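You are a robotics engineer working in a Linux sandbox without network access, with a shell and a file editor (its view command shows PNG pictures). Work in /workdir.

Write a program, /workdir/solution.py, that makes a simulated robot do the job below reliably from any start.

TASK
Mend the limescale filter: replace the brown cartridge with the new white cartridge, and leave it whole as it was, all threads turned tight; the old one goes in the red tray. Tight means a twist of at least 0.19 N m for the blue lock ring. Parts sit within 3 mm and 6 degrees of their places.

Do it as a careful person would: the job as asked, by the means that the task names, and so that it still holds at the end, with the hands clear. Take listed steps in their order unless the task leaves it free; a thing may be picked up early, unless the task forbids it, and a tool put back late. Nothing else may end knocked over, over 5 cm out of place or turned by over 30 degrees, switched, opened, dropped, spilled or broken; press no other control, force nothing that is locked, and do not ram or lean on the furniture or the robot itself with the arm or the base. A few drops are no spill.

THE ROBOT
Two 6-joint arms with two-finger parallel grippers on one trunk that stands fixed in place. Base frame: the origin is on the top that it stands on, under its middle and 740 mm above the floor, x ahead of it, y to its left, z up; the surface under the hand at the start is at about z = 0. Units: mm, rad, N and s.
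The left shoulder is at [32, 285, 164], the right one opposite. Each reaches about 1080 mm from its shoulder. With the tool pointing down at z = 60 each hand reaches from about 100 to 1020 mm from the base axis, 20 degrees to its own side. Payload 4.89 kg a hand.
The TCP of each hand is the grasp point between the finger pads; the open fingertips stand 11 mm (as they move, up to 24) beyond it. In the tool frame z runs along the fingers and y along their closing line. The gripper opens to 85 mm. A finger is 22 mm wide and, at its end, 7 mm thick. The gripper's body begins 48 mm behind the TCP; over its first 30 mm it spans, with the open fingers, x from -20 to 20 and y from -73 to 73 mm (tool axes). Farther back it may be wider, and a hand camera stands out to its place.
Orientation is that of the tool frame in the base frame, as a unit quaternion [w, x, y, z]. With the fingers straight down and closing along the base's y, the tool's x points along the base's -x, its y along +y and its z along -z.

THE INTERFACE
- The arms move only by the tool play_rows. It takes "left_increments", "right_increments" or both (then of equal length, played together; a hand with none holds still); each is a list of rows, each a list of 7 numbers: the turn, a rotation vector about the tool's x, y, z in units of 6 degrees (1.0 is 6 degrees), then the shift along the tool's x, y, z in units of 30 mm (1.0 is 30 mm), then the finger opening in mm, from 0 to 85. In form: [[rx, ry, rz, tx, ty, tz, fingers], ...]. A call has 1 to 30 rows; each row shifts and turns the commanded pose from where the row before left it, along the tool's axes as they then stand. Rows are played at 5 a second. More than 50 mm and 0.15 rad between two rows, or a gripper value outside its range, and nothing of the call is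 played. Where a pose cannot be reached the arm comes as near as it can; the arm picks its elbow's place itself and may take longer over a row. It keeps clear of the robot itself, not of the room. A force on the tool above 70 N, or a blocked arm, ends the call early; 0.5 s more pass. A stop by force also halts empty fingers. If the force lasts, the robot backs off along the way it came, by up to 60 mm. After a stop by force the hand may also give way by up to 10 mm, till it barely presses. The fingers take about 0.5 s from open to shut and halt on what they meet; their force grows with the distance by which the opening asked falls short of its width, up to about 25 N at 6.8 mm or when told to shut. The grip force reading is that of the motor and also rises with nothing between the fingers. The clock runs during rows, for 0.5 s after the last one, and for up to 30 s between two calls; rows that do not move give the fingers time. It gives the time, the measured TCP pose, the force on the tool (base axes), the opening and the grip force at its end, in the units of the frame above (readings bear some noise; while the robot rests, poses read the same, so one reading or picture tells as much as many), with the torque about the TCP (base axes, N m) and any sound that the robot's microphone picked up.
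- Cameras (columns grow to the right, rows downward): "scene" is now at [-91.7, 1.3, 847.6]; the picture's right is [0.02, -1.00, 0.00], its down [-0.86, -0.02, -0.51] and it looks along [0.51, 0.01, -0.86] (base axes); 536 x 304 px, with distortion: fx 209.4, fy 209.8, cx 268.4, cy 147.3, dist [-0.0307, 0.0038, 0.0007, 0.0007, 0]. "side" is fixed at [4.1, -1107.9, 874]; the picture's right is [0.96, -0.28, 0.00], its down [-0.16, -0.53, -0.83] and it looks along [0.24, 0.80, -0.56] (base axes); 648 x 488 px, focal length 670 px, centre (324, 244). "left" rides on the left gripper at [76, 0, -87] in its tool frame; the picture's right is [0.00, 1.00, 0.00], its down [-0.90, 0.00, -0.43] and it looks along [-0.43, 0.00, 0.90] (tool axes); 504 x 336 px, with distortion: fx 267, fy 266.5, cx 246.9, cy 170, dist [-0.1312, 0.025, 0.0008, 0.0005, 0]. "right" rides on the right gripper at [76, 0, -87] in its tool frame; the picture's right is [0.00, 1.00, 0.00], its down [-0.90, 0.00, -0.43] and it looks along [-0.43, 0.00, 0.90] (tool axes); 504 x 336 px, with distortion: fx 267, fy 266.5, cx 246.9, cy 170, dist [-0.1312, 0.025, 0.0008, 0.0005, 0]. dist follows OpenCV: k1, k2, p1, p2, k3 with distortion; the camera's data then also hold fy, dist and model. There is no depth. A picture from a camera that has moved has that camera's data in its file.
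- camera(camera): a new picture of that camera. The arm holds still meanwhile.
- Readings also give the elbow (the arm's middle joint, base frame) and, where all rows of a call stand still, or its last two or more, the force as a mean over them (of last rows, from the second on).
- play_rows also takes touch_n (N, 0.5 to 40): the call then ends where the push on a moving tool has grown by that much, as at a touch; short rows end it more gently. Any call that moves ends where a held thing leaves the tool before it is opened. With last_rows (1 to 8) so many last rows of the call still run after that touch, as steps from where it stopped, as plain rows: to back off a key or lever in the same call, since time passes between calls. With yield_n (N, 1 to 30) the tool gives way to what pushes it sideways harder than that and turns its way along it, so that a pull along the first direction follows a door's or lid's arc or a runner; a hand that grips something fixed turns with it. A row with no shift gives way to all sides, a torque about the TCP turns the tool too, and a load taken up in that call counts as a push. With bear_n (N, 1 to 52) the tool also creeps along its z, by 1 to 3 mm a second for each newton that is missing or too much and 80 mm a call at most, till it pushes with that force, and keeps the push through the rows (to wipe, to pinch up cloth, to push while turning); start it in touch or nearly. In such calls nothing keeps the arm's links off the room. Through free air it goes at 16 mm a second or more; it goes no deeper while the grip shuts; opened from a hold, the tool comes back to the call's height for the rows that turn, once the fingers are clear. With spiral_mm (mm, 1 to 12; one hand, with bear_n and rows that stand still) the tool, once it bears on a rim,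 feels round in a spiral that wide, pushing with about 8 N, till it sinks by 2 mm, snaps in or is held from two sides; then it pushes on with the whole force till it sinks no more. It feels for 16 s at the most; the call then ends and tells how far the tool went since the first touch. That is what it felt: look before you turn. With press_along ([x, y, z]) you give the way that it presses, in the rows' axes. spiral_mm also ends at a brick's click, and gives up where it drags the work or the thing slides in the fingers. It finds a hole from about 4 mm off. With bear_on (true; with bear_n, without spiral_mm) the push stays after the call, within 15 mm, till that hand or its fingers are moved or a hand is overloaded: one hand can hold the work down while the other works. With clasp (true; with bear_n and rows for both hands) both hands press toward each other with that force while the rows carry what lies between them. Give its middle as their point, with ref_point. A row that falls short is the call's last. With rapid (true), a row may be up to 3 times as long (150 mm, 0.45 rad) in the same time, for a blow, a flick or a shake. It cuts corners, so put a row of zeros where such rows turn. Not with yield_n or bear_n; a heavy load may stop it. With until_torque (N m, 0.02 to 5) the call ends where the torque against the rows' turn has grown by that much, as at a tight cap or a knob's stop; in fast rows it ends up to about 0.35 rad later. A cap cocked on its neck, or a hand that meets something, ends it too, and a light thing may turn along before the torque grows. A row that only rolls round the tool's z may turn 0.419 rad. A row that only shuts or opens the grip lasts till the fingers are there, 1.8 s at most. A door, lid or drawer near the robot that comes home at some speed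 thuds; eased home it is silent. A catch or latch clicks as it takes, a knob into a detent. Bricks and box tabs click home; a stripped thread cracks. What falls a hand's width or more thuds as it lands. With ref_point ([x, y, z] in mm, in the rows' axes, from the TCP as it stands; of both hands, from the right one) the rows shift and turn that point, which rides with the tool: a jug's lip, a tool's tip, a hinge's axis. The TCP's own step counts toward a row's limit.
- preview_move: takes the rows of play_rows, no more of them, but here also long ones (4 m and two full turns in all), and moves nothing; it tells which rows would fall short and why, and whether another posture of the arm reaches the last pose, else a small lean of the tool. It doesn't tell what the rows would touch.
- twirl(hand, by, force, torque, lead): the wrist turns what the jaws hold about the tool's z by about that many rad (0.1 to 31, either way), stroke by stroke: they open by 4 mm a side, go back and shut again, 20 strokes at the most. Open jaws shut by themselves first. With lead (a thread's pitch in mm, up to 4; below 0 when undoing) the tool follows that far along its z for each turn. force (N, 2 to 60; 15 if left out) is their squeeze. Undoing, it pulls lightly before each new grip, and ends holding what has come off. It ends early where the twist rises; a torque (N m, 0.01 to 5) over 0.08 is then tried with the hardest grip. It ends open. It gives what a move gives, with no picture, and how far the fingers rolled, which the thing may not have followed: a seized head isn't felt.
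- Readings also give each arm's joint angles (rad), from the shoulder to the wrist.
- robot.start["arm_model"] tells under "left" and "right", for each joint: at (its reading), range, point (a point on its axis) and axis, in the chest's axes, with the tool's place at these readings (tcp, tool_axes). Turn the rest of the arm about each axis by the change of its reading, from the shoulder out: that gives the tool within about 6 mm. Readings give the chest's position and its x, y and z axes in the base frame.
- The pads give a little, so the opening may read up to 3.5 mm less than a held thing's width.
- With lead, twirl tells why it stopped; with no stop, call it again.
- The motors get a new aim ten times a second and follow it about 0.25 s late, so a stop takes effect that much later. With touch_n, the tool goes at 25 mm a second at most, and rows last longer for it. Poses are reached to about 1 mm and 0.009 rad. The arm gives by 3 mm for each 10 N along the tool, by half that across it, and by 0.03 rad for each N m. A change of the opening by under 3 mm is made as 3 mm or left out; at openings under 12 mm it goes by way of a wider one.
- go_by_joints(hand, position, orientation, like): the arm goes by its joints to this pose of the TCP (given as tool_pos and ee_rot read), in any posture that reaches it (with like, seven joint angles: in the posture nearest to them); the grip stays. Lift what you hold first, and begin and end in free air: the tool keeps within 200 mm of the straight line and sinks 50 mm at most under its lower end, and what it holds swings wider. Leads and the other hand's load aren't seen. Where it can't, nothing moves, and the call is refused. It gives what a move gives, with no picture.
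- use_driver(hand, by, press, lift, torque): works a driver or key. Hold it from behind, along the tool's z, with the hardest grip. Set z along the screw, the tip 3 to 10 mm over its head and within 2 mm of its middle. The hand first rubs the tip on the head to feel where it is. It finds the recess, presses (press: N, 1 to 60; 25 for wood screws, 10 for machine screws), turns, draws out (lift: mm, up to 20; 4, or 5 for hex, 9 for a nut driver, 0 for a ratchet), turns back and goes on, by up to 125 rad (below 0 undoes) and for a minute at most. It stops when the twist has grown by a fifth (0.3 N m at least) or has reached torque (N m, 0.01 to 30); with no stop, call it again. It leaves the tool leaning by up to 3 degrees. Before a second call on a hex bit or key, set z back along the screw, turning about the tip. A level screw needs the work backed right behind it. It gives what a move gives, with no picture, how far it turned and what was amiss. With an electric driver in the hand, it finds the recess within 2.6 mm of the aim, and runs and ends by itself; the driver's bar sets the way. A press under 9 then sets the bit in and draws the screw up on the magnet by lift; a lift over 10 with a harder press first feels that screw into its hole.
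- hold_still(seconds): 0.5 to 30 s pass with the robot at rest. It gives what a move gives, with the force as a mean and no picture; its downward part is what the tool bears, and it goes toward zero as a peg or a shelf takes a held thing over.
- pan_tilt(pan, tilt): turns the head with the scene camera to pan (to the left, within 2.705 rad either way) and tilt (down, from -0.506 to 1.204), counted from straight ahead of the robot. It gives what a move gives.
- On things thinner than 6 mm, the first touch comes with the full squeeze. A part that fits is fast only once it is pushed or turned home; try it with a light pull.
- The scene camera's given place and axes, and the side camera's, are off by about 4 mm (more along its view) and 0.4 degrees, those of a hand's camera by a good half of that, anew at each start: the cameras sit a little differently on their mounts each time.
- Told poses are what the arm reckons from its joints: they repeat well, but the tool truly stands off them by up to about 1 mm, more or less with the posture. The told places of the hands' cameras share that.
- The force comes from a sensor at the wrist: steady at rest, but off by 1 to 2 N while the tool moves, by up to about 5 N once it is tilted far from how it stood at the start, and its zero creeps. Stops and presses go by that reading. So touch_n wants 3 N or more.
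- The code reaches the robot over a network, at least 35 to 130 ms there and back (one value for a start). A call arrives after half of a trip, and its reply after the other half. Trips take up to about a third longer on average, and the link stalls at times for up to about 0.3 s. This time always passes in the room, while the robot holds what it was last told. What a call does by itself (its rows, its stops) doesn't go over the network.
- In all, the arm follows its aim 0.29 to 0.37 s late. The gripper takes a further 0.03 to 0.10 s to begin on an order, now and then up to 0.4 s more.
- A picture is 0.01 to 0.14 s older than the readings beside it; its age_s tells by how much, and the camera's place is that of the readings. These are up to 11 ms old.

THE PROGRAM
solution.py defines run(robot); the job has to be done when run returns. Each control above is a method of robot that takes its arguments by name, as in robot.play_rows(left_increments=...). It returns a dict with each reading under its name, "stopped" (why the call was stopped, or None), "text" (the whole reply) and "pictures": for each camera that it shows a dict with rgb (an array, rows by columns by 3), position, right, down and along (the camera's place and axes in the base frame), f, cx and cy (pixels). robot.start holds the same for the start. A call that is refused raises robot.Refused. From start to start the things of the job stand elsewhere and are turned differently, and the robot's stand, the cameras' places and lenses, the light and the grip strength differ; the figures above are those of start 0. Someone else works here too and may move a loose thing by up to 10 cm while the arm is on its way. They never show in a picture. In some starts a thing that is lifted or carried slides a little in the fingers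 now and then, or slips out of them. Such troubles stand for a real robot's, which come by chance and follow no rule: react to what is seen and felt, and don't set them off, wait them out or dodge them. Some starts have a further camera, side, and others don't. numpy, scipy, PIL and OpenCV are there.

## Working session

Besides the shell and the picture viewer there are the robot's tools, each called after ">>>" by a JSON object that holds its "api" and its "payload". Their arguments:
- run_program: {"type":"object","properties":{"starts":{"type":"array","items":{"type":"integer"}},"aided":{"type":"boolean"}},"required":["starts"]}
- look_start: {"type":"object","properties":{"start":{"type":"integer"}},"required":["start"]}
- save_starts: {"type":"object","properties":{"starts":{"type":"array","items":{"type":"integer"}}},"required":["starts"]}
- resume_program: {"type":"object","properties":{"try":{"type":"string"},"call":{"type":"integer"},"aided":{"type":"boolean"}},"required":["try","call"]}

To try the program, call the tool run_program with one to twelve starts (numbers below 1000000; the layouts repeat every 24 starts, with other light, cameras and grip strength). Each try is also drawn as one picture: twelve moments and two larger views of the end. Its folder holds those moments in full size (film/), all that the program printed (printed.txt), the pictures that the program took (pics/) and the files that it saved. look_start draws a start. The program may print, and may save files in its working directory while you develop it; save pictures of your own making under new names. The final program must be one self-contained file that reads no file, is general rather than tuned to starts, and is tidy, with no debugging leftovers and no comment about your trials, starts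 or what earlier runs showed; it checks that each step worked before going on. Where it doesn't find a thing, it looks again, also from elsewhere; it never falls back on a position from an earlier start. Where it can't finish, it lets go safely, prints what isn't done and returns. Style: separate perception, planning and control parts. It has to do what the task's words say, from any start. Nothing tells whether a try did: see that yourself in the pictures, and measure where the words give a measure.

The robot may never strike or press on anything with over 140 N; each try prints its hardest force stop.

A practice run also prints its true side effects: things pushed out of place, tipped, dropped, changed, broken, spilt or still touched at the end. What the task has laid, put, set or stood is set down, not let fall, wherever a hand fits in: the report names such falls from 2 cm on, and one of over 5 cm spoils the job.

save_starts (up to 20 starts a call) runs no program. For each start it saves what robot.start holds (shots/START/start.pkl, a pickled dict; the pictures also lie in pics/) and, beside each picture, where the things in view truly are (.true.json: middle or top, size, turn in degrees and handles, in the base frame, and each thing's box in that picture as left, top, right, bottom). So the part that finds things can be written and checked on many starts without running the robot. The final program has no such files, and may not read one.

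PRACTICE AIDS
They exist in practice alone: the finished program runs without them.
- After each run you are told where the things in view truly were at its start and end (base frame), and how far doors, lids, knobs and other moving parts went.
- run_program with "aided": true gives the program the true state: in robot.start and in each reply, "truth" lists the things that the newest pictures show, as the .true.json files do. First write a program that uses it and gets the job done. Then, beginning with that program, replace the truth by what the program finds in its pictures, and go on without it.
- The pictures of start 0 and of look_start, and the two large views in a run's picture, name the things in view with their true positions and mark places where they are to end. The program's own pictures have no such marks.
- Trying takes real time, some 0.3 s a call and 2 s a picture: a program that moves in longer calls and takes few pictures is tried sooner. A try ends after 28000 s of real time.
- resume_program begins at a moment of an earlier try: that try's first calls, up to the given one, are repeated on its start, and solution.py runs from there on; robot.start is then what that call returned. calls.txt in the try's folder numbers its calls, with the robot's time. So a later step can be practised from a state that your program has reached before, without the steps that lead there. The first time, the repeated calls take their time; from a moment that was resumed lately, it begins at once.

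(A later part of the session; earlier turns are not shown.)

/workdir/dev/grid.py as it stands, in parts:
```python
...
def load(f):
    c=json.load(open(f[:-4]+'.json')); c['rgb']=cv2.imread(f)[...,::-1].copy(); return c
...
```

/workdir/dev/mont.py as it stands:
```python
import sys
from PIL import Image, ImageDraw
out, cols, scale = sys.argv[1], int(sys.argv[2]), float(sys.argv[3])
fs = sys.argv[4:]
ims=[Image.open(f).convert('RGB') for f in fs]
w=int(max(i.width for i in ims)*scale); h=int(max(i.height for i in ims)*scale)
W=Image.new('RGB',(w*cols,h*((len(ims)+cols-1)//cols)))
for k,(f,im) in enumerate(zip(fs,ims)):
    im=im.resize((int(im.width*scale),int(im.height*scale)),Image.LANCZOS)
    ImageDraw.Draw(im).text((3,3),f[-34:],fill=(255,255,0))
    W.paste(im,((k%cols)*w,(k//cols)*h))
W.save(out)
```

View /workdir/pics/m.png

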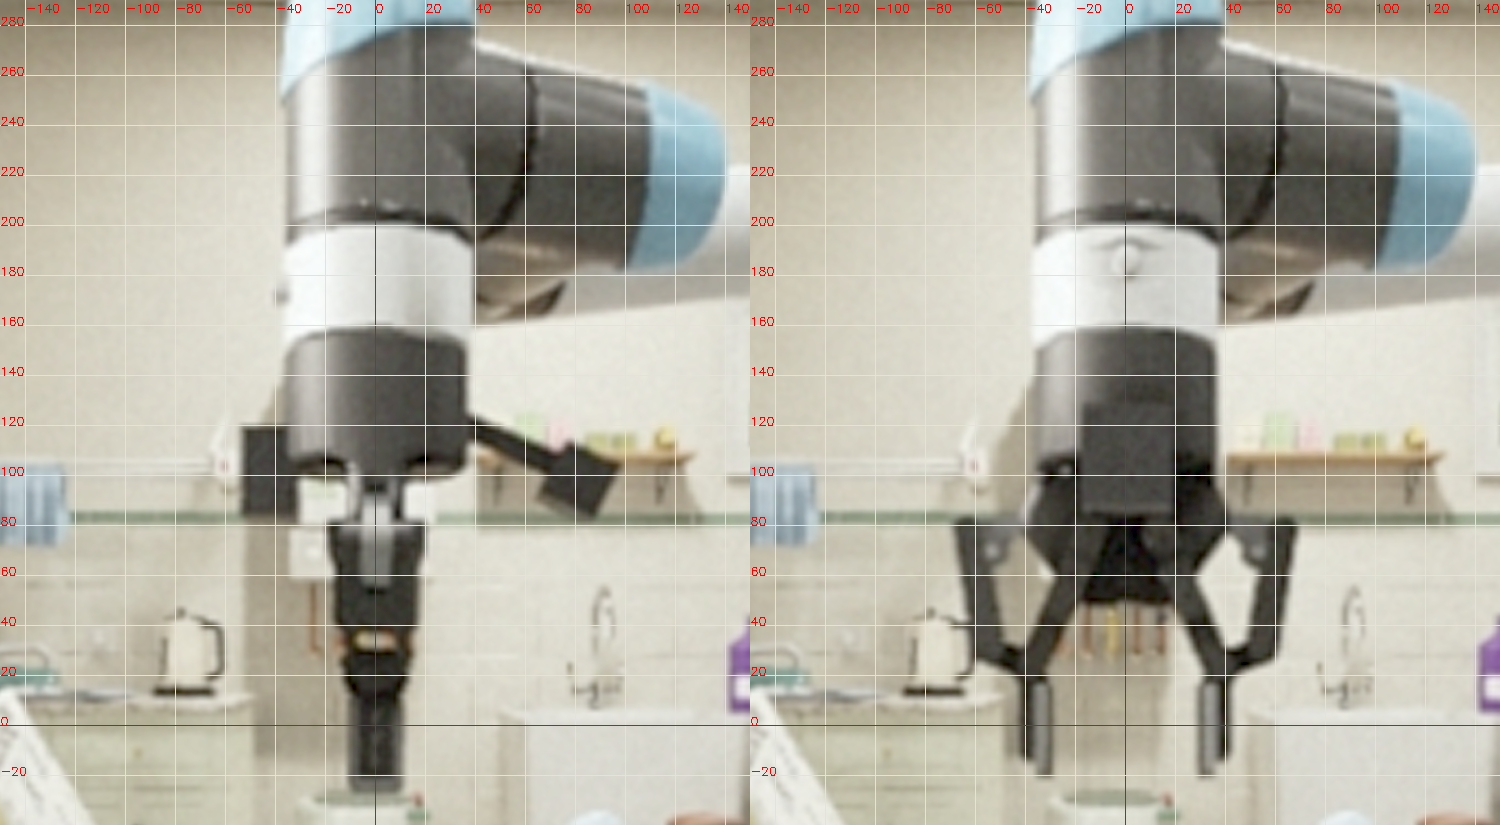

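```bash
cd /workdir/dev
cat > p0_base.py <<'EOF'
"""Replace the cartridge of a limescale filter with a two-armed robot.

The lock ring sits too far down the dome for a grip from above, so it is turned by a slanted hand
that circles the filter's axis while pressing the loose head onto the table. Dome and ring are then
set aside together, the cartridges are swapped, and the filter is closed and tightened again.

Parts: shared geometry, perception, planning, control, and the job. Units: mm, degrees, N, N m.
"""
import math
from collections import namedtuple

import cv2
import numpy as np
from scipy import ndimage
from scipy.optimize import least_squares
from scipy.spatial import cKDTree
from scipy.spatial.transform import Rotation

# ======================================================================================
# Shared geometry
# ======================================================================================

UP = np.array([0.0, 0.0, 1.0])
SIDES = ("right", "left")

# A pose of the tool whose closing line is level. At tilt 0 the fingers point down; a positive tilt
# leans the wrist toward the bearing `yaw`, with the hand camera on the upper side.
Pose = namedtuple("Pose", "p yaw tilt")


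class Trouble(Exception):
    """A step could not be done."""


def unit(v):
    return v / np.linalg.norm(v, axis=-1, keepdims=True)


def wrap(angle):
    return (angle + 180.0) % 360.0 - 180.0


def bearing(v):
    return math.degrees(math.atan2(v[1], v[0]))


def toward(angle):
    return np.array([math.cos(math.radians(angle)), math.sin(math.radians(angle)), 0.0])


def at(xy, z):
    return np.array([xy[0], xy[1], z], float)


def apart(a, b):
    """Level distance between two places."""
    return math.hypot(a[0] - b[0], a[1] - b[1])


def tool_axes(yaw, tilt):
    """Rotation matrix whose columns are the tool's x, y and z in the base frame."""
    out, c, s = toward(yaw), math.cos(math.radians(tilt)), math.sin(math.radians(tilt))
    return np.column_stack([s * UP - c * out, toward(yaw + 90.0), -c * UP - s * out])


def shifted(pose, by):
    return pose._replace(p=pose.p + by)


def raised(pose, z):
    return pose._replace(p=at(pose.p, z))
EOF
cat > p2_plan.py <<'EOF'


# ======================================================================================
# Planning
# ======================================================================================

SAFE_Z = 390.0          # a tool at this height passes over everything on the table
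GOOD_ROOM = 14.0        # clearance that a path should keep
ROW_SHIFT, ROW_TURN = 45.0, 8.0

# Spheres (x, y, z, radius) that cover the hand, in the tool frame.
HAND_SPHERES = np.array([
    (0, -48, -38, 23), (0, 48, -38, 23), (0, -48, -68, 24), (0, 48, -68, 24), (0, 0, -72, 24),
    (80, 0, -97, 24), (55, 0, -113, 13), (-42, 0, -100, 24),
    (0, 0, -122, 42), (0, 0, -160, 42), (0, 0, -200, 42), (0, 0, -242, 44), (0, 0, -268, 42)], float)

# Spheres that cover the trunk: its foot, the bracket on it and the camera's mast.
TRUNK_SPHERES = np.array(
    [(0, 0, 25, 54), (0, 0, 70, 42)] + [(x, 0, 120, 36) for x in (-75, -45, -15, 15, 50)]
    + [(-0.19 * rise, 0, 120 + rise, 28) for rise in range(30, 720, 35)], float)


def between(a, b, shift=ROW_SHIFT, turn=ROW_TURN):
    """Poses along the straight way from a (left out) to b."""
    count = max(1, math.ceil(np.linalg.norm(b.p - a.p) / shift - 1e-6),
                math.ceil(math.hypot(b.yaw - a.yaw, b.tilt - a.tilt) / turn - 1e-6))
    return [Pose(a.p + (b.p - a.p) * k, a.yaw + (b.yaw - a.yaw) * k, a.tilt + (b.tilt - a.tilt) * k)
            for k in np.arange(1, count + 1) / count]


class Linkage:
    """Closed-form postures of one arm (elbow up), as spheres for clearance checks."""

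    def __init__(self, start, side):
        model = start["arm_model"][side]
        points = np.array(model["point"]) + start["chest position"]
        normal, tool_z = np.array(model["axis"][1]), np.array(model["tool_axes"])[:, 2]
        offsets = (points - points[0]) @ normal
        flat = points - np.outer(offsets, normal)
        wrist_to_tcp = np.array(model["tcp"]) + start["chest position"] - points[5]
        self.base = points[0]
        self.sign = float(np.sign(offsets[5]))
        self.upper_offset, self.fore_offset, self.wrist_offset = np.abs(offsets[[1, 3, 5]])
        self.upper, self.fore = np.linalg.norm(flat[3] - flat[1]), np.linalg.norm(flat[4] - flat[3])
        self.hand = abs(wrist_to_tcp @ tool_z)
        self.wrist = math.sqrt(wrist_to_tcp @ wrist_to_tcp - self.hand ** 2)
        self.bend_range = model["range"][3]
        self.roll_limit = math.degrees(model["range"][6][1]) - 5.0

    def posture(self, poses):
        """Tool axes, joint places, wrist roll and whether each pose can be reached."""
        tcp = np.array([pose.p for pose in poses])
        axes = np.array([tool_axes(pose.yaw, pose.tilt) for pose in poses])
        wrist2 = tcp - self.hand * axes[:, :, 2]
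        offset = wrist2 - self.base
        radius = np.hypot(offset[:, 0], offset[:, 1])
        heading = np.arctan2(offset[:, 1], offset[:, 0]) - self.sign * np.arcsin(
            np.minimum(self.wrist_offset / radius, 1.0))
        ahead = np.column_stack([np.cos(heading), np.sin(heading), 0 * heading])
        inward = self.sign * np.cross(UP, ahead)
        link = unit(self.sign * np.cross(axes[:, :, 2], inward))
        wrist1 = wrist2 - self.wrist * link
        reach, rise = np.sum((wrist1 - self.base) * ahead, 1), wrist1[:, 2] - self.base[2]
        bend = np.arccos(np.clip((reach ** 2 + rise ** 2 - self.upper ** 2 - self.fore ** 2)
                                 / (2 * self.upper * self.fore), -1, 1))
        lean = np.arctan2(reach, rise) - np.arctan2(self.fore * np.sin(bend), self.upper + self.fore * np.cos(bend))
        elbow = self.base + self.upper * (np.sin(lean)[:, None] * ahead + np.cos(lean)[:, None] * UP)
        roll = np.degrees(np.arctan2(np.sum(link * axes[:, :, 1], 1), -np.sum(link * axes[:, :, 0], 1)))
        plain = np.degrees(heading) - np.array([pose.yaw for pose in poses])
        roll = plain + wrap(roll - plain)
        ok = ((radius > self.wrist_offset + 45) & (np.abs(roll) < self.roll_limit)
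              & (bend > self.bend_range[0] + 0.3) & (bend < self.bend_range[1] - 0.08))
        joints = dict(shoulder=self.base + self.upper_offset * inward, elbow=elbow + self.upper_offset * inward,
                      knee=elbow + self.fore_offset * inward, wrist1=wrist1, wrist2=wrist2, link=link,
                      fore=wrist1 - (self.wrist_offset - self.fore_offset) * inward, inward=inward)
        return tcp, axes, joints, roll, ok

    def spheres(self, poses, extra):
        """Spheres of the outer arm with `extra` (tool frame), of the inner arm, and the reachability."""
        tcp, axes, j, _, ok = self.posture(poses)

        def chain(a, b, radii):
            k = np.linspace(0, 1, len(radii))[None, :, None]
            centres = a[:, None] * (1 - k) + b[:, None] * k
            return np.concatenate([centres, np.broadcast_to(np.array(radii, float)[None, :, None],
                                                            (len(tcp), len(radii), 1))], 2)

        local = np.vstack([HAND_SPHERES, extra])
        hand = np.concatenate([tcp[:, None] + np.einsum("nij,kj->nki", axes, local[:, :3]),
                               np.broadcast_to(local[None, :, 3:], (len(tcp), len(local), 1))], 2)
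        outer = np.concatenate([hand, chain(j["wrist2"], j["wrist1"] - 20 * j["link"], [44] * 4),
                                chain(j["wrist1"], j["fore"] - 20 * j["inward"], [44] * 5)], 1)
        fore = chain(j["fore"], j["knee"], [46] * 8 + [62] * 3)
        foot = np.broadcast_to(self.base, tcp.shape)
        inner = np.concatenate([chain(foot * (1, 1, 0.2), foot, [76, 66, 66]),
                                chain(foot, j["shoulder"] + 15 * j["inward"], [62] * 4),
                                chain(j["shoulder"], j["elbow"], [62] + [56] * 8 + [64])], 1)
        return outer, fore, inner, ok

    def unwound(self, pose):
        """The same pose with its yaw counted so that the wrist's roll is smallest."""
        roll = self.posture([pose])[3][0]
        return pose._replace(yaw=pose.yaw + 360.0 * round(roll / 360.0))

    def rest_pose(self):
        outward = -self.sign * 58.0
        return Pose(at(self.base + 440.0 * toward(outward), SAFE_Z + 10), outward, 0.0)

    def swing(self, a, b):
        """Poses from a to b on an arc around the arm's base, which keeps the hand away from it."""
        (r0, h0), (r1, h1) = [(apart(q.p, self.base), bearing(q.p - self.base)) for q in (a, b)]
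        sweep = wrap(h1 - h0)
        length = math.hypot(r1 - r0, b.p[2] - a.p[2], math.radians(sweep) * max(r0, r1))
        count = max(1, math.ceil(length / ROW_SHIFT), math.ceil(math.hypot(b.yaw - a.yaw, b.tilt - a.tilt) / ROW_TURN))
        return [Pose(at(self.base + (r0 + (r1 - r0) * k) * toward(h0 + sweep * k), a.p[2] + (b.p[2] - a.p[2]) * k),
                     a.yaw + (b.yaw - a.yaw) * k, a.tilt + (b.tilt - a.tilt) * k)
                for k in np.arange(1, count + 1) / count]


def sphere_gaps(moving, fixed):
    """Smallest gap, for each pose, between its spheres and the fixed ones (shared or per pose)."""
    fixed = fixed if fixed.ndim == 3 else fixed[None]
    span = np.linalg.norm(moving[:, :, None, :3] - fixed[:, None, :, :3], axis=3)
    return (span - moving[:, :, None, 3] - fixed[:, None, :, 3]).min((1, 2))


def finger_spheres(opening):
    return np.array([(0, side * (opening / 2 + 5), z, 12) for side in (-1, 1) for z in (-12, 10)], float)


def tube_points(foot, axis, length, radius):
    """Points over the surface of a cylinder."""
    u = unit(np.cross(axis, (1.0, 0.0, 0.0) if abs(axis[0]) < 0.8 else UP))
    turn = np.linspace(0, 2 * np.pi, 14, endpoint=False)[:, None]
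    rim = radius * (np.cos(turn) * u + np.sin(turn) * np.cross(axis, u))
    rim = np.vstack([rim, np.zeros(3)])
    return np.vstack([foot + axis * step + rim for step in np.linspace(0, length, int(length / 10) + 2)])


class Planner:
    """Knows what stands on the table and finds poses and paths that keep clear of it."""

    def __init__(self, start):
        self.links = {side: Linkage(start, side) for side in SIDES}
        self.obstacles = {}

    def set_obstacle(self, name, points):
        if points is None or len(points) == 0:
            self.obstacles.pop(name, None)
        else:
            self.obstacles[name] = cKDTree(points)

    def room(self, side, poses, extra, skip=()):
        """Clearance of the arm at each pose, the other arm at rest; very low where out of reach."""
        outer, fore, inner, ok = self.links[side].spheres(poses, extra)
        other = self.links[SIDES[side == "right"]]
        resting = np.concatenate(other.spheres([other.rest_pose()], finger_spheres(85))[:3], 1)[0]
        whole = np.concatenate([outer, fore, inner[:, 7:]], 1)
        body = np.delete(outer, np.s_[len(HAND_SPHERES):len(HAND_SPHERES) + len(extra)], 1)
        gaps = [sphere_gaps(whole, TRUNK_SPHERES), sphere_gaps(whole, resting), sphere_gaps(outer, inner),
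                sphere_gaps(outer[:, :8], fore), (body[..., 2] - body[..., 3]).min(1) + 8.0]
        for name, tree in self.obstacles.items():
            if name not in skip:
                span = tree.query(whole[..., :3], distance_upper_bound=160.0)[0]
                gaps.append((span - whole[..., 3]).min(1))
        return np.where(ok, np.min(gaps, 0), -999.0)

    def route(self, side, start, goal, extra, skip=()):
        """Up, across and down again: the lowest such path with good clearance, else the best one."""
        link = self.links[side]
        ends = self.room(side, [start, goal], extra, skip).min()
        floor = max(start.p[2], goal.p[2])
        best, best_room = None, -math.inf
        for height in [floor] + [z for z in (130, 170, 220, 280, 340, SAFE_Z + 10) if z > floor + 15]:
            a, b = raised(start, height), raised(goal, height)
            upright = [a._replace(tilt=0.0), b._replace(tilt=0.0)]
            for stops in ([], upright, [upright[0], upright[1]._replace(yaw=a.yaw), upright[1]],
                          [upright[0], upright[0]._replace(yaw=b.yaw), upright[1]]):
                path, here = [], start
                for there in [a, *stops, b, goal]:
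                    if np.linalg.norm(there.p - here.p) + abs(there.yaw - here.yaw) + abs(there.tilt - here.tilt) > 0.01:
                        path += link.swing(here, there)
                    here = there
                path = path or [goal]
                room = self.room(side, path, extra, skip).min()
                if room >= min(GOOD_ROOM + 6, ends - 1.0) and room > 0:
                    return path, room
                if room > best_room:
                    best, best_room = path, room
        return best, best_room
EOF
cat > p3_ctrl.py <<'EOF'


# ======================================================================================
# Control
# ======================================================================================

OPEN = 85.0


class Arm:
    """One arm and its gripper. Rows are relative, so the commanded pose is tracked here."""

    def __init__(self, robot, side):
        self.robot, self.side = robot, side
        self.pose = Pose(np.zeros(3), 0.0, 0.0)
        self.opening = OPEN
        self._read(robot.start)
        self.adopt_reading()

    def _read(self, reply):
        prefix = self.side + "_"
        w, x, y, z = reply[prefix + "ee_rot"]
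        self.reply = reply
        self.place = np.array(reply[prefix + "tool_pos"], float)
        self.axes = Rotation.from_quat([x, y, z, w]).as_matrix()
        self.force = np.array(reply.get(prefix + "mean force", reply[prefix + "force"]), float)
        self.torque = np.array(reply[prefix + "wrist_torque"], float)
        self.width = reply[prefix + "opening"]

    def measured(self):
        yaw = self.pose.yaw + wrap(bearing(self.axes[:, 1]) - 90.0 - self.pose.yaw)
        return Pose(self.place, yaw, math.degrees(math.atan2(self.axes[2, 0], -self.axes[2, 2])))

    def adopt_reading(self):
        """Takes the measured pose as the commanded one."""
        self.pose = self.measured()
        self._aim = (self.place, self.axes)

    def _rows(self, poses):
        """Rows for these poses, rounded as the robot rounds them, and the aim after each."""
        (place, axes), rows, aims = self._aim, [], []
        for pose in poses:
            turn = Rotation.from_matrix(axes.T @ tool_axes(pose.yaw, pose.tilt)).as_rotvec().round(4)
            shift = (axes.T @ (pose.p - place)).round(1)
            rows.append([float(v) for v in (*np.degrees(turn) / 6.0, *shift / 30.0, self.opening)])
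            place, axes = place + axes @ shift, axes @ Rotation.from_rotvec(turn).as_matrix()
            aims.append((place, axes))
        return rows, aims

    def _stop_on(self, path):
        """After an early end, the command lies on the path where the tool got to."""
        here = self.measured()
        fine = [q for a, b in zip(path, path[1:]) for q in [a] + between(a, b, 0.2, 0.2)]
        misses = [np.linalg.norm(q.p - here.p) + 2 * math.hypot(q.yaw - here.yaw, q.tilt - here.tilt) for q in fine]
        if min(misses) > 8.0:
            self.adopt_reading()
        else:
            self.pose = fine[int(np.argmin(misses))]
            self._aim = (self.pose.p, tool_axes(self.pose.yaw, self.pose.tilt))

    def follow(self, poses, **options):
        """Plays the poses, one row each. False if a call ended early."""
        for first in range(0, len(poses), 30):
            part = poses[first:first + 30]
            rows, aims = self._rows(part)
            self._read(self.robot.play_rows(**{self.side + "_increments": rows}, **options))
            self.fell_short = "out of reach" in self.reply["text"]
            if self.reply["stopped"] or self.fell_short:
                self._stop_on([self.pose] + part)
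                return False
            self.pose, self._aim = part[-1], aims[-1]
        return True

    def can_follow(self, poses):
        """Asks the robot, without moving, whether the arm gets through these poses."""
        keep = np.unique(np.linspace(0, len(poses) - 1, min(30, len(poses))).round().astype(int))
        rows, _ = self._rows([poses[i] for i in keep])
        try:
            return "fall short" not in self.robot.preview_move(**{self.side + "_increments": rows})["text"]
        except self.robot.Refused:
            return True

    def move(self, pose, shift=ROW_SHIFT, turn=ROW_TURN, **options):
        return self.follow(between(self.pose, pose, shift, turn), **options)

    def set_fingers(self, opening):
        self.opening = float(opening)
        self.follow([self.pose])

    def wait(self, seconds=0.5):
        self._read(self.robot.hold_still(seconds=seconds))

    def picture(self):
        return self.robot.camera(camera=self.side)["pictures"][self.side]
EOF
cat > dbg.py <<'EOF'

import pickle
np.set_printoptions(precision=1, suppress=True, linewidth=170)
TRUTH = {}
def note_truth(r):
    for t in r.get('truth', []) or []: TRUTH[t['name']] = t
def tr(k): return np.array(TRUTH[k].get('centre', TRUTH[k].get('top')), float)
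EOF
cat > c1.py <<'EOF'

def run(robot):
    note_truth(robot.start)
    plan = Planner(robot.start); arms = {s: Arm(robot, s) for s in SIDES}
    shots = []
    def shot(tag, cam):
        r = robot.camera(camera=cam); note_truth(r)
        a = arms.get(cam)
        shots.append(dict(tag=tag, cam=cam, pic=r['pictures'][cam], tcp=None if a is None else (a.place, a.axes), truth=dict(TRUTH)))
    def go(s, goal, skip=()):
        a = arms[s]; goal = plan.links[s].unwound(goal)
        path, room = plan.route(s, a.pose, goal, finger_spheres(85), skip)
        if room < 0: print('no route', s, goal, room); return False
        ok = a.follow(path)
        if not ok: print('short', s, goal, 'room %.0f' % room, [l for l in a.reply['text'].split('\n') if 'reach' in l or 'stopped' in l])
        return ok
    for s in SIDES:
        a = arms[s]; a.move(raised(a.pose, SAFE_Z + 10)._replace(yaw=0., tilt=0.)); go(s, plan.links[s].rest_pose())
    robot.pan_tilt(pan=0., tilt=1.15); shot('scene', 'scene')
    for s, P, tilt in (('right', (330, -220), 8), ('left', (300, 170), 20)):
        for d in ((0, 0), (0, 60), (60, 0)):
            go(s, Pose(at(np.add(P, d), 410), 0., tilt)); shot('survey', s)
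        go(s, plan.links[s].rest_pose())
    H = tr('limescale filter head')
    if 'limescale filter leaflet' in TRUTH:
        t = TRUTH['limescale filter leaflet']; u = toward(t['yaw']); v = toward(t['yaw'] + 90)
        plan.set_obstacle('leaf', np.array([at(t['centre'], 0) + a * u + (-96 + 170 * k) * v + 265 * k * UP for a in np.linspace(-210, 210, 30) for k in np.linspace(0, 1, 20)]))
    plan.set_obstacle('head', tube_points(at(H, 0), UP, 128, 25))
    for s in SIDES:
        n = 0
        for yaw in (-90, -30, 30, 90):
            for z, tilt in ((165, 0),):
                p = plan.links[s].unwound(Pose(at(H, z), yaw, tilt))
                room = plan.room(s, [p], finger_spheres(85))[0]
                print(s, yaw, 'room %.0f' % room)
                if room > -15 and go(s, p): shot('ring', s)
        if s == 'left' and 'white cartridge' in TRUTH:
            W = tr('white cartridge')
            if go(s, Pose(at(W, 250), 0., 10.)): shot('cart_hi', s)
            W = tr('white cartridge')
            if go(s, Pose(at(W, W[2] + 85), 0., 0.)): shot('cart', s)
        if s == 'right' and 'red tray' in TRUTH:
            W = tr('red tray')
            if go(s, Pose(at(W, 200), 0., 0.)): shot('tray', s)
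        go(s, plan.links[s].rest_pose())
    pickle.dump(shots, open('shots.pkl', 'wb'))
EOF
cat p0_base.py p2_plan.py p3_ctrl.py dbg.py c1.py > ../solution.py
cd /workdir; python3 -c "
exec(open('solution.py').read())
s=pickle.load(open('shots/0/start.pkl','rb'))
P=Planner(s)
for side in SIDES:
    l=P.links[side]; print(vars(l))
    t,a,j,roll,ok=l.posture([Pose(np.array(s[side+'_tool_pos']),0,0)]); print(j['knee'],s[side+'_elbow'],roll,np.degrees(s[side+'_joint angles'][6]),ok)
l=P.links['right']
for y in range(-120,200,20):
    R=tool_axes(y,55); p=Pose(np.array([227,-33,55])-8*R[:,2],y,55); print(y,P.room('right',[p],finger_spheres(72)).round(),l.posture([p])[3].round(),end=' | ')
"
```

```text
{'base': array([  60. , -420. ,  164.1]), 'sign': 1.0, 'upper_offset': np.float64(138.03171999999998), 'fore_offset': np.float64(6.983380000000011), 'wrist_offset': np.float64(134.04955999999999), 'upper': np.float64(425.0555300024814), 'fore': np.float64(391.9947422149847), 'hand': np.float64(242.16504999999998), 'wrist': 99.75283734559888, 'bend_range': [0.03491, 2.86234], 'roll_limit': 170.00021824019274}
[[  89.7 -411.7  588.1]] [90.0, -411.9, 588.1] [2.6] 2.5783100780887045 [ True]
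{'base': array([ 60. , 420. , 164.1]), 'sign': -1.0, 'upper_offset': np.float64(138.00783000000004), 'fore_offset': np.float64(7.028090000000023), 'wrist_offset': np.float64(133.9546), 'upper': np.float64(424.99324378361354), 'fore': np.float64(392.0228799910779), 'hand': np.float64(242.01388), 'wrist': 99.8918009015034, 'bend_range': [0.03491, 2.86234], 'roll_limit': 170.00021824019274}
[[ 74.2 409.9 588.8]] [74.0, 410.0, 588.9] [-11.8] 11.802930579694959 [ True]
-120 [-999.] [165.] | -100 [-999.] [133.] | -80 [-999.] [96.] | -60 [66.] [65.] | -40 [66.] [44.] | -20 [66.] [30.] | 0 [66.] [19.] | 20 [66.] [11.] | 40 [66.] [3.] | 60 [66.] [-5.] | 80 [66.] [-13.] | 100 [50.] [-22.] | 120 [21.] [-35.] | 140 [-5.] [-52.] | 160 [-30.] [-79.] | 180 [-31.] [-114.] | 
```

```bash
cd /workdir && ls dev runs && cat dev/p0_base.py dev/p2_plan.py
```

```text
dev:
c1.py
dbg.py
e1.py
e10.py
e2.py
e3.py
e4.py
e5.py
e6.py
e7.py
e8.py
e9.py
grid.py
lib0.py
mont.py
p0_base.py
p2_plan.py
p3_ctrl.py

runs:
003_start0
004_start0
005_start0
006_start0
007_start0
008_start0
009_start0
010_start0
011_start0
012_start0
013_start0
"""Replace the cartridge of a limescale filter with a two-armed robot.

The lock ring sits too far down the dome for a grip from above, so it is turned by a slanted hand
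that circles the filter's axis while pressing the loose head onto the table. Dome and ring are then
set aside together, the cartridges are swapped, and the filter is closed and tightened again.

Parts: shared geometry, perception, planning, control, and the job. Units: mm, degrees, N, N m.
"""
import math
from collections import namedtuple

import cv2
import numpy as np
from scipy import ndimage
from scipy.optimize import least_squares
from scipy.spatial import cKDTree
from scipy.spatial.transform import Rotation

# ======================================================================================
# Shared geometry
# ======================================================================================

UP = np.array([0.0, 0.0, 1.0])
SIDES = ("right", "left")

# A pose of the tool whose closing line is level. At tilt 0 the fingers point down; a positive tilt
# leans the wrist toward the bearing `yaw`, with the hand camera on the upper side.
Pose = namedtuple("Pose", "p yaw tilt")


class Trouble(Exception):
    """A step could not be done."""


def unit(v):
    return v / np.linalg.norm(v, axis=-1, keepdims=True)


def wrap(angle):
    return (angle + 180.0) % 360.0 - 180.0


def bearing(v):
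    return math.degrees(math.atan2(v[1], v[0]))


def toward(angle):
    return np.array([math.cos(math.radians(angle)), math.sin(math.radians(angle)), 0.0])


def at(xy, z):
    return np.array([xy[0], xy[1], z], float)


def apart(a, b):
    """Level distance between two places."""
    return math.hypot(a[0] - b[0], a[1] - b[1])


def tool_axes(yaw, tilt):
    """Rotation matrix whose columns are the tool's x, y and z in the base frame."""
    out, c, s = toward(yaw), math.cos(math.radians(tilt)), math.sin(math.radians(tilt))
    return np.column_stack([s * UP - c * out, toward(yaw + 90.0), -c * UP - s * out])


def shifted(pose, by):
    return pose._replace(p=pose.p + by)


def raised(pose, z):
    return pose._replace(p=at(pose.p, z))


# ======================================================================================
# Planning
# ======================================================================================

SAFE_Z = 390.0          # a tool at this height passes over everything on the table
GOOD_ROOM = 14.0        # clearance that a path should keep
ROW_SHIFT, ROW_TURN = 45.0, 8.0

# Spheres (x, y, z, radius) that cover the hand, in the tool frame.
HAND_SPHERES = np.array([
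    (0, -48, -38, 23), (0, 48, -38, 23), (0, -48, -68, 24), (0, 48, -68, 24), (0, 0, -72, 24),
    (80, 0, -97, 24), (55, 0, -113, 13), (-42, 0, -100, 24),
    (0, 0, -122, 42), (0, 0, -160, 42), (0, 0, -200, 42), (0, 0, -242, 44), (0, 0, -268, 42)], float)

# Spheres that cover the trunk: its foot, the bracket on it and the camera's mast.
TRUNK_SPHERES = np.array(
    [(0, 0, 25, 54), (0, 0, 70, 42)] + [(x, 0, 120, 36) for x in (-75, -45, -15, 15, 50)]
    + [(-0.19 * rise, 0, 120 + rise, 28) for rise in range(30, 720, 35)], float)


def between(a, b, shift=ROW_SHIFT, turn=ROW_TURN):
    """Poses along the straight way from a (left out) to b."""
    count = max(1, math.ceil(np.linalg.norm(b.p - a.p) / shift - 1e-6),
                math.ceil(math.hypot(b.yaw - a.yaw, b.tilt - a.tilt) / turn - 1e-6))
    return [Pose(a.p + (b.p - a.p) * k, a.yaw + (b.yaw - a.yaw) * k, a.tilt + (b.tilt - a.tilt) * k)
            for k in np.arange(1, count + 1) / count]


class Linkage:
    """Closed-form postures of one arm (elbow up), as spheres for clearance checks."""

    def __init__(self, start, side):
        model = start["arm_model"][side]
        points = np.array(model["point"]) + start["chest position"]
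        normal, tool_z = np.array(model["axis"][1]), np.array(model["tool_axes"])[:, 2]
        offsets = (points - points[0]) @ normal
        flat = points - np.outer(offsets, normal)
        wrist_to_tcp = np.array(model["tcp"]) + start["chest position"] - points[5]
        self.base = points[0]
        self.sign = float(np.sign(offsets[5]))
        self.upper_offset, self.fore_offset, self.wrist_offset = np.abs(offsets[[1, 3, 5]])
        self.upper, self.fore = np.linalg.norm(flat[3] - flat[1]), np.linalg.norm(flat[4] - flat[3])
        self.hand = abs(wrist_to_tcp @ tool_z)
        self.wrist = math.sqrt(wrist_to_tcp @ wrist_to_tcp - self.hand ** 2)
        self.bend_range = model["range"][3]
        self.roll_limit = math.degrees(model["range"][6][1]) - 5.0

    def posture(self, poses):
        """Tool axes, joint places, wrist roll and whether each pose can be reached."""
        tcp = np.array([pose.p for pose in poses])
        axes = np.array([tool_axes(pose.yaw, pose.tilt) for pose in poses])
        wrist2 = tcp - self.hand * axes[:, :, 2]
        offset = wrist2 - self.base
        radius = np.hypot(offset[:, 0], offset[:, 1])
        heading = np.arctan2(offset[:, 1], offset[:, 0]) - self.sign * np.arcsin(
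            np.minimum(self.wrist_offset / radius, 1.0))
        ahead = np.column_stack([np.cos(heading), np.sin(heading), 0 * heading])
        inward = self.sign * np.cross(UP, ahead)
        link = unit(self.sign * np.cross(axes[:, :, 2], inward))
        wrist1 = wrist2 - self.wrist * link
        reach, rise = np.sum((wrist1 - self.base) * ahead, 1), wrist1[:, 2] - self.base[2]
        bend = np.arccos(np.clip((reach ** 2 + rise ** 2 - self.upper ** 2 - self.fore ** 2)
                                 / (2 * self.upper * self.fore), -1, 1))
        lean = np.arctan2(reach, rise) - np.arctan2(self.fore * np.sin(bend), self.upper + self.fore * np.cos(bend))
        elbow = self.base + self.upper * (np.sin(lean)[:, None] * ahead + np.cos(lean)[:, None] * UP)
        roll = np.degrees(np.arctan2(np.sum(link * axes[:, :, 1], 1), -np.sum(link * axes[:, :, 0], 1)))
        plain = np.degrees(heading) - np.array([pose.yaw for pose in poses])
        roll = plain + wrap(roll - plain)
        ok = ((radius > self.wrist_offset + 45) & (np.abs(roll) < self.roll_limit)
              & (bend > self.bend_range[0] + 0.3) & (bend < self.bend_range[1] - 0.08))
        joints = dict(shoulder=self.base + self.upper_offset * inward, elbow=elbow + self.upper_offset * inward,
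                      knee=elbow + self.fore_offset * inward, wrist1=wrist1, wrist2=wrist2, link=link,
                      fore=wrist1 - (self.wrist_offset - self.fore_offset) * inward, inward=inward)
        return tcp, axes, joints, roll, ok

    def spheres(self, poses, extra):
        """Spheres of the outer arm with `extra` (tool frame), of the inner arm, and the reachability."""
        tcp, axes, j, _, ok = self.posture(poses)

        def chain(a, b, radii):
            k = np.linspace(0, 1, len(radii))[None, :, None]
            centres = a[:, None] * (1 - k) + b[:, None] * k
            return np.concatenate([centres, np.broadcast_to(np.array(radii, float)[None, :, None],
                                                            (len(tcp), len(radii), 1))], 2)

        local = np.vstack([HAND_SPHERES, extra])
        hand = np.concatenate([tcp[:, None] + np.einsum("nij,kj->nki", axes, local[:, :3]),
                               np.broadcast_to(local[None, :, 3:], (len(tcp), len(local), 1))], 2)
        outer = np.concatenate([hand, chain(j["wrist2"], j["wrist1"] - 20 * j["link"], [44] * 4),
                                chain(j["wrist1"], j["fore"] - 20 * j["inward"], [44] * 5)], 1)
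        fore = chain(j["fore"], j["knee"], [46] * 8 + [62] * 3)
        foot = np.broadcast_to(self.base, tcp.shape)
        inner = np.concatenate([chain(foot * (1, 1, 0.2), foot, [76, 66, 66]),
                                chain(foot, j["shoulder"] + 15 * j["inward"], [62] * 4),
                                chain(j["shoulder"], j["elbow"], [62] + [56] * 8 + [64])], 1)
        return outer, fore, inner, ok

    def unwound(self, pose):
        """The same pose with its yaw counted so that the wrist's roll is smallest."""
        roll = self.posture([pose])[3][0]
        return pose._replace(yaw=pose.yaw + 360.0 * round(roll / 360.0))

    def rest_pose(self):
        outward = -self.sign * 58.0
        return Pose(at(self.base + 440.0 * toward(outward), SAFE_Z + 10), outward, 0.0)

    def swing(self, a, b):
        """Poses from a to b on an arc around the arm's base, which keeps the hand away from it."""
        (r0, h0), (r1, h1) = [(apart(q.p, self.base), bearing(q.p - self.base)) for q in (a, b)]
        sweep = wrap(h1 - h0)
        length = math.hypot(r1 - r0, b.p[2] - a.p[2], math.radians(sweep) * max(r0, r1))
        count = max(1, math.ceil(length / ROW_SHIFT), math.ceil(math.hypot(b.yaw - a.yaw, b.tilt - a.tilt) / ROW_TURN))
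        return [Pose(at(self.base + (r0 + (r1 - r0) * k) * toward(h0 + sweep * k), a.p[2] + (b.p[2] - a.p[2]) * k),
                     a.yaw + (b.yaw - a.yaw) * k, a.tilt + (b.tilt - a.tilt) * k)
                for k in np.arange(1, count + 1) / count]


def sphere_gaps(moving, fixed):
    """Smallest gap, for each pose, between its spheres and the fixed ones (shared or per pose)."""
    fixed = fixed if fixed.ndim == 3 else fixed[None]
    span = np.linalg.norm(moving[:, :, None, :3] - fixed[:, None, :, :3], axis=3)
    return (span - moving[:, :, None, 3] - fixed[:, None, :, 3]).min((1, 2))


def finger_spheres(opening):
    return np.array([(0, side * (opening / 2 + 5), z, 12) for side in (-1, 1) for z in (-12, 10)], float)


def tube_points(foot, axis, length, radius):
    """Points over the surface of a cylinder."""
    u = unit(np.cross(axis, (1.0, 0.0, 0.0) if abs(axis[0]) < 0.8 else UP))
    turn = np.linspace(0, 2 * np.pi, 14, endpoint=False)[:, None]
    rim = radius * (np.cos(turn) * u + np.sin(turn) * np.cross(axis, u))
    rim = np.vstack([rim, np.zeros(3)])
    return np.vstack([foot + axis * step + rim for step in np.linspace(0, length, int(length / 10) + 2)])


class Planner:
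    """Knows what stands on the table and finds poses and paths that keep clear of it."""

    def __init__(self, start):
        self.links = {side: Linkage(start, side) for side in SIDES}
        self.obstacles = {}

    def set_obstacle(self, name, points):
        if points is None or len(points) == 0:
            self.obstacles.pop(name, None)
        else:
            self.obstacles[name] = cKDTree(points)

    def room(self, side, poses, extra, skip=()):
        """Clearance of the arm at each pose, the other arm at rest; very low where out of reach."""
        outer, fore, inner, ok = self.links[side].spheres(poses, extra)
        other = self.links[SIDES[side == "right"]]
        resting = np.concatenate(other.spheres([other.rest_pose()], finger_spheres(85))[:3], 1)[0]
        whole = np.concatenate([outer, fore, inner[:, 7:]], 1)
        body = np.delete(outer, np.s_[len(HAND_SPHERES):len(HAND_SPHERES) + len(extra)], 1)
        gaps = [sphere_gaps(whole, TRUNK_SPHERES), sphere_gaps(whole, resting), sphere_gaps(outer, inner),
                sphere_gaps(outer[:, :8], fore), (body[..., 2] - body[..., 3]).min(1) + 8.0]
        for name, tree in self.obstacles.items():
            if name not in skip:
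                span = tree.query(whole[..., :3], distance_upper_bound=160.0)[0]
                gaps.append((span - whole[..., 3]).min(1))
        return np.where(ok, np.min(gaps, 0), -999.0)

    def route(self, side, start, goal, extra, skip=()):
        """Up, across and down again: the lowest such path with good clearance, else the best one."""
        link = self.links[side]
        ends = self.room(side, [start, goal], extra, skip).min()
        floor = max(start.p[2], goal.p[2])
        best, best_room = None, -math.inf
        for height in [floor] + [z for z in (130, 170, 220, 280, 340, SAFE_Z + 10) if z > floor + 15]:
            a, b = raised(start, height), raised(goal, height)
            upright = [a._replace(tilt=0.0), b._replace(tilt=0.0)]
            for stops in ([], upright, [upright[0], upright[1]._replace(yaw=a.yaw), upright[1]],
                          [upright[0], upright[0]._replace(yaw=b.yaw), upright[1]]):
                path, here = [], start
                for there in [a, *stops, b, goal]:
                    if np.linalg.norm(there.p - here.p) + abs(there.yaw - here.yaw) + abs(there.tilt - here.tilt) > 0.01:
                        path += link.swing(here, there)
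                    here = there
                path = path or [goal]
                room = self.room(side, path, extra, skip).min()
                if room >= min(GOOD_ROOM + 6, ends - 1.0) and room > 0:
                    return path, room
                if room > best_room:
                    best, best_room = path, room
        return best, best_room
```

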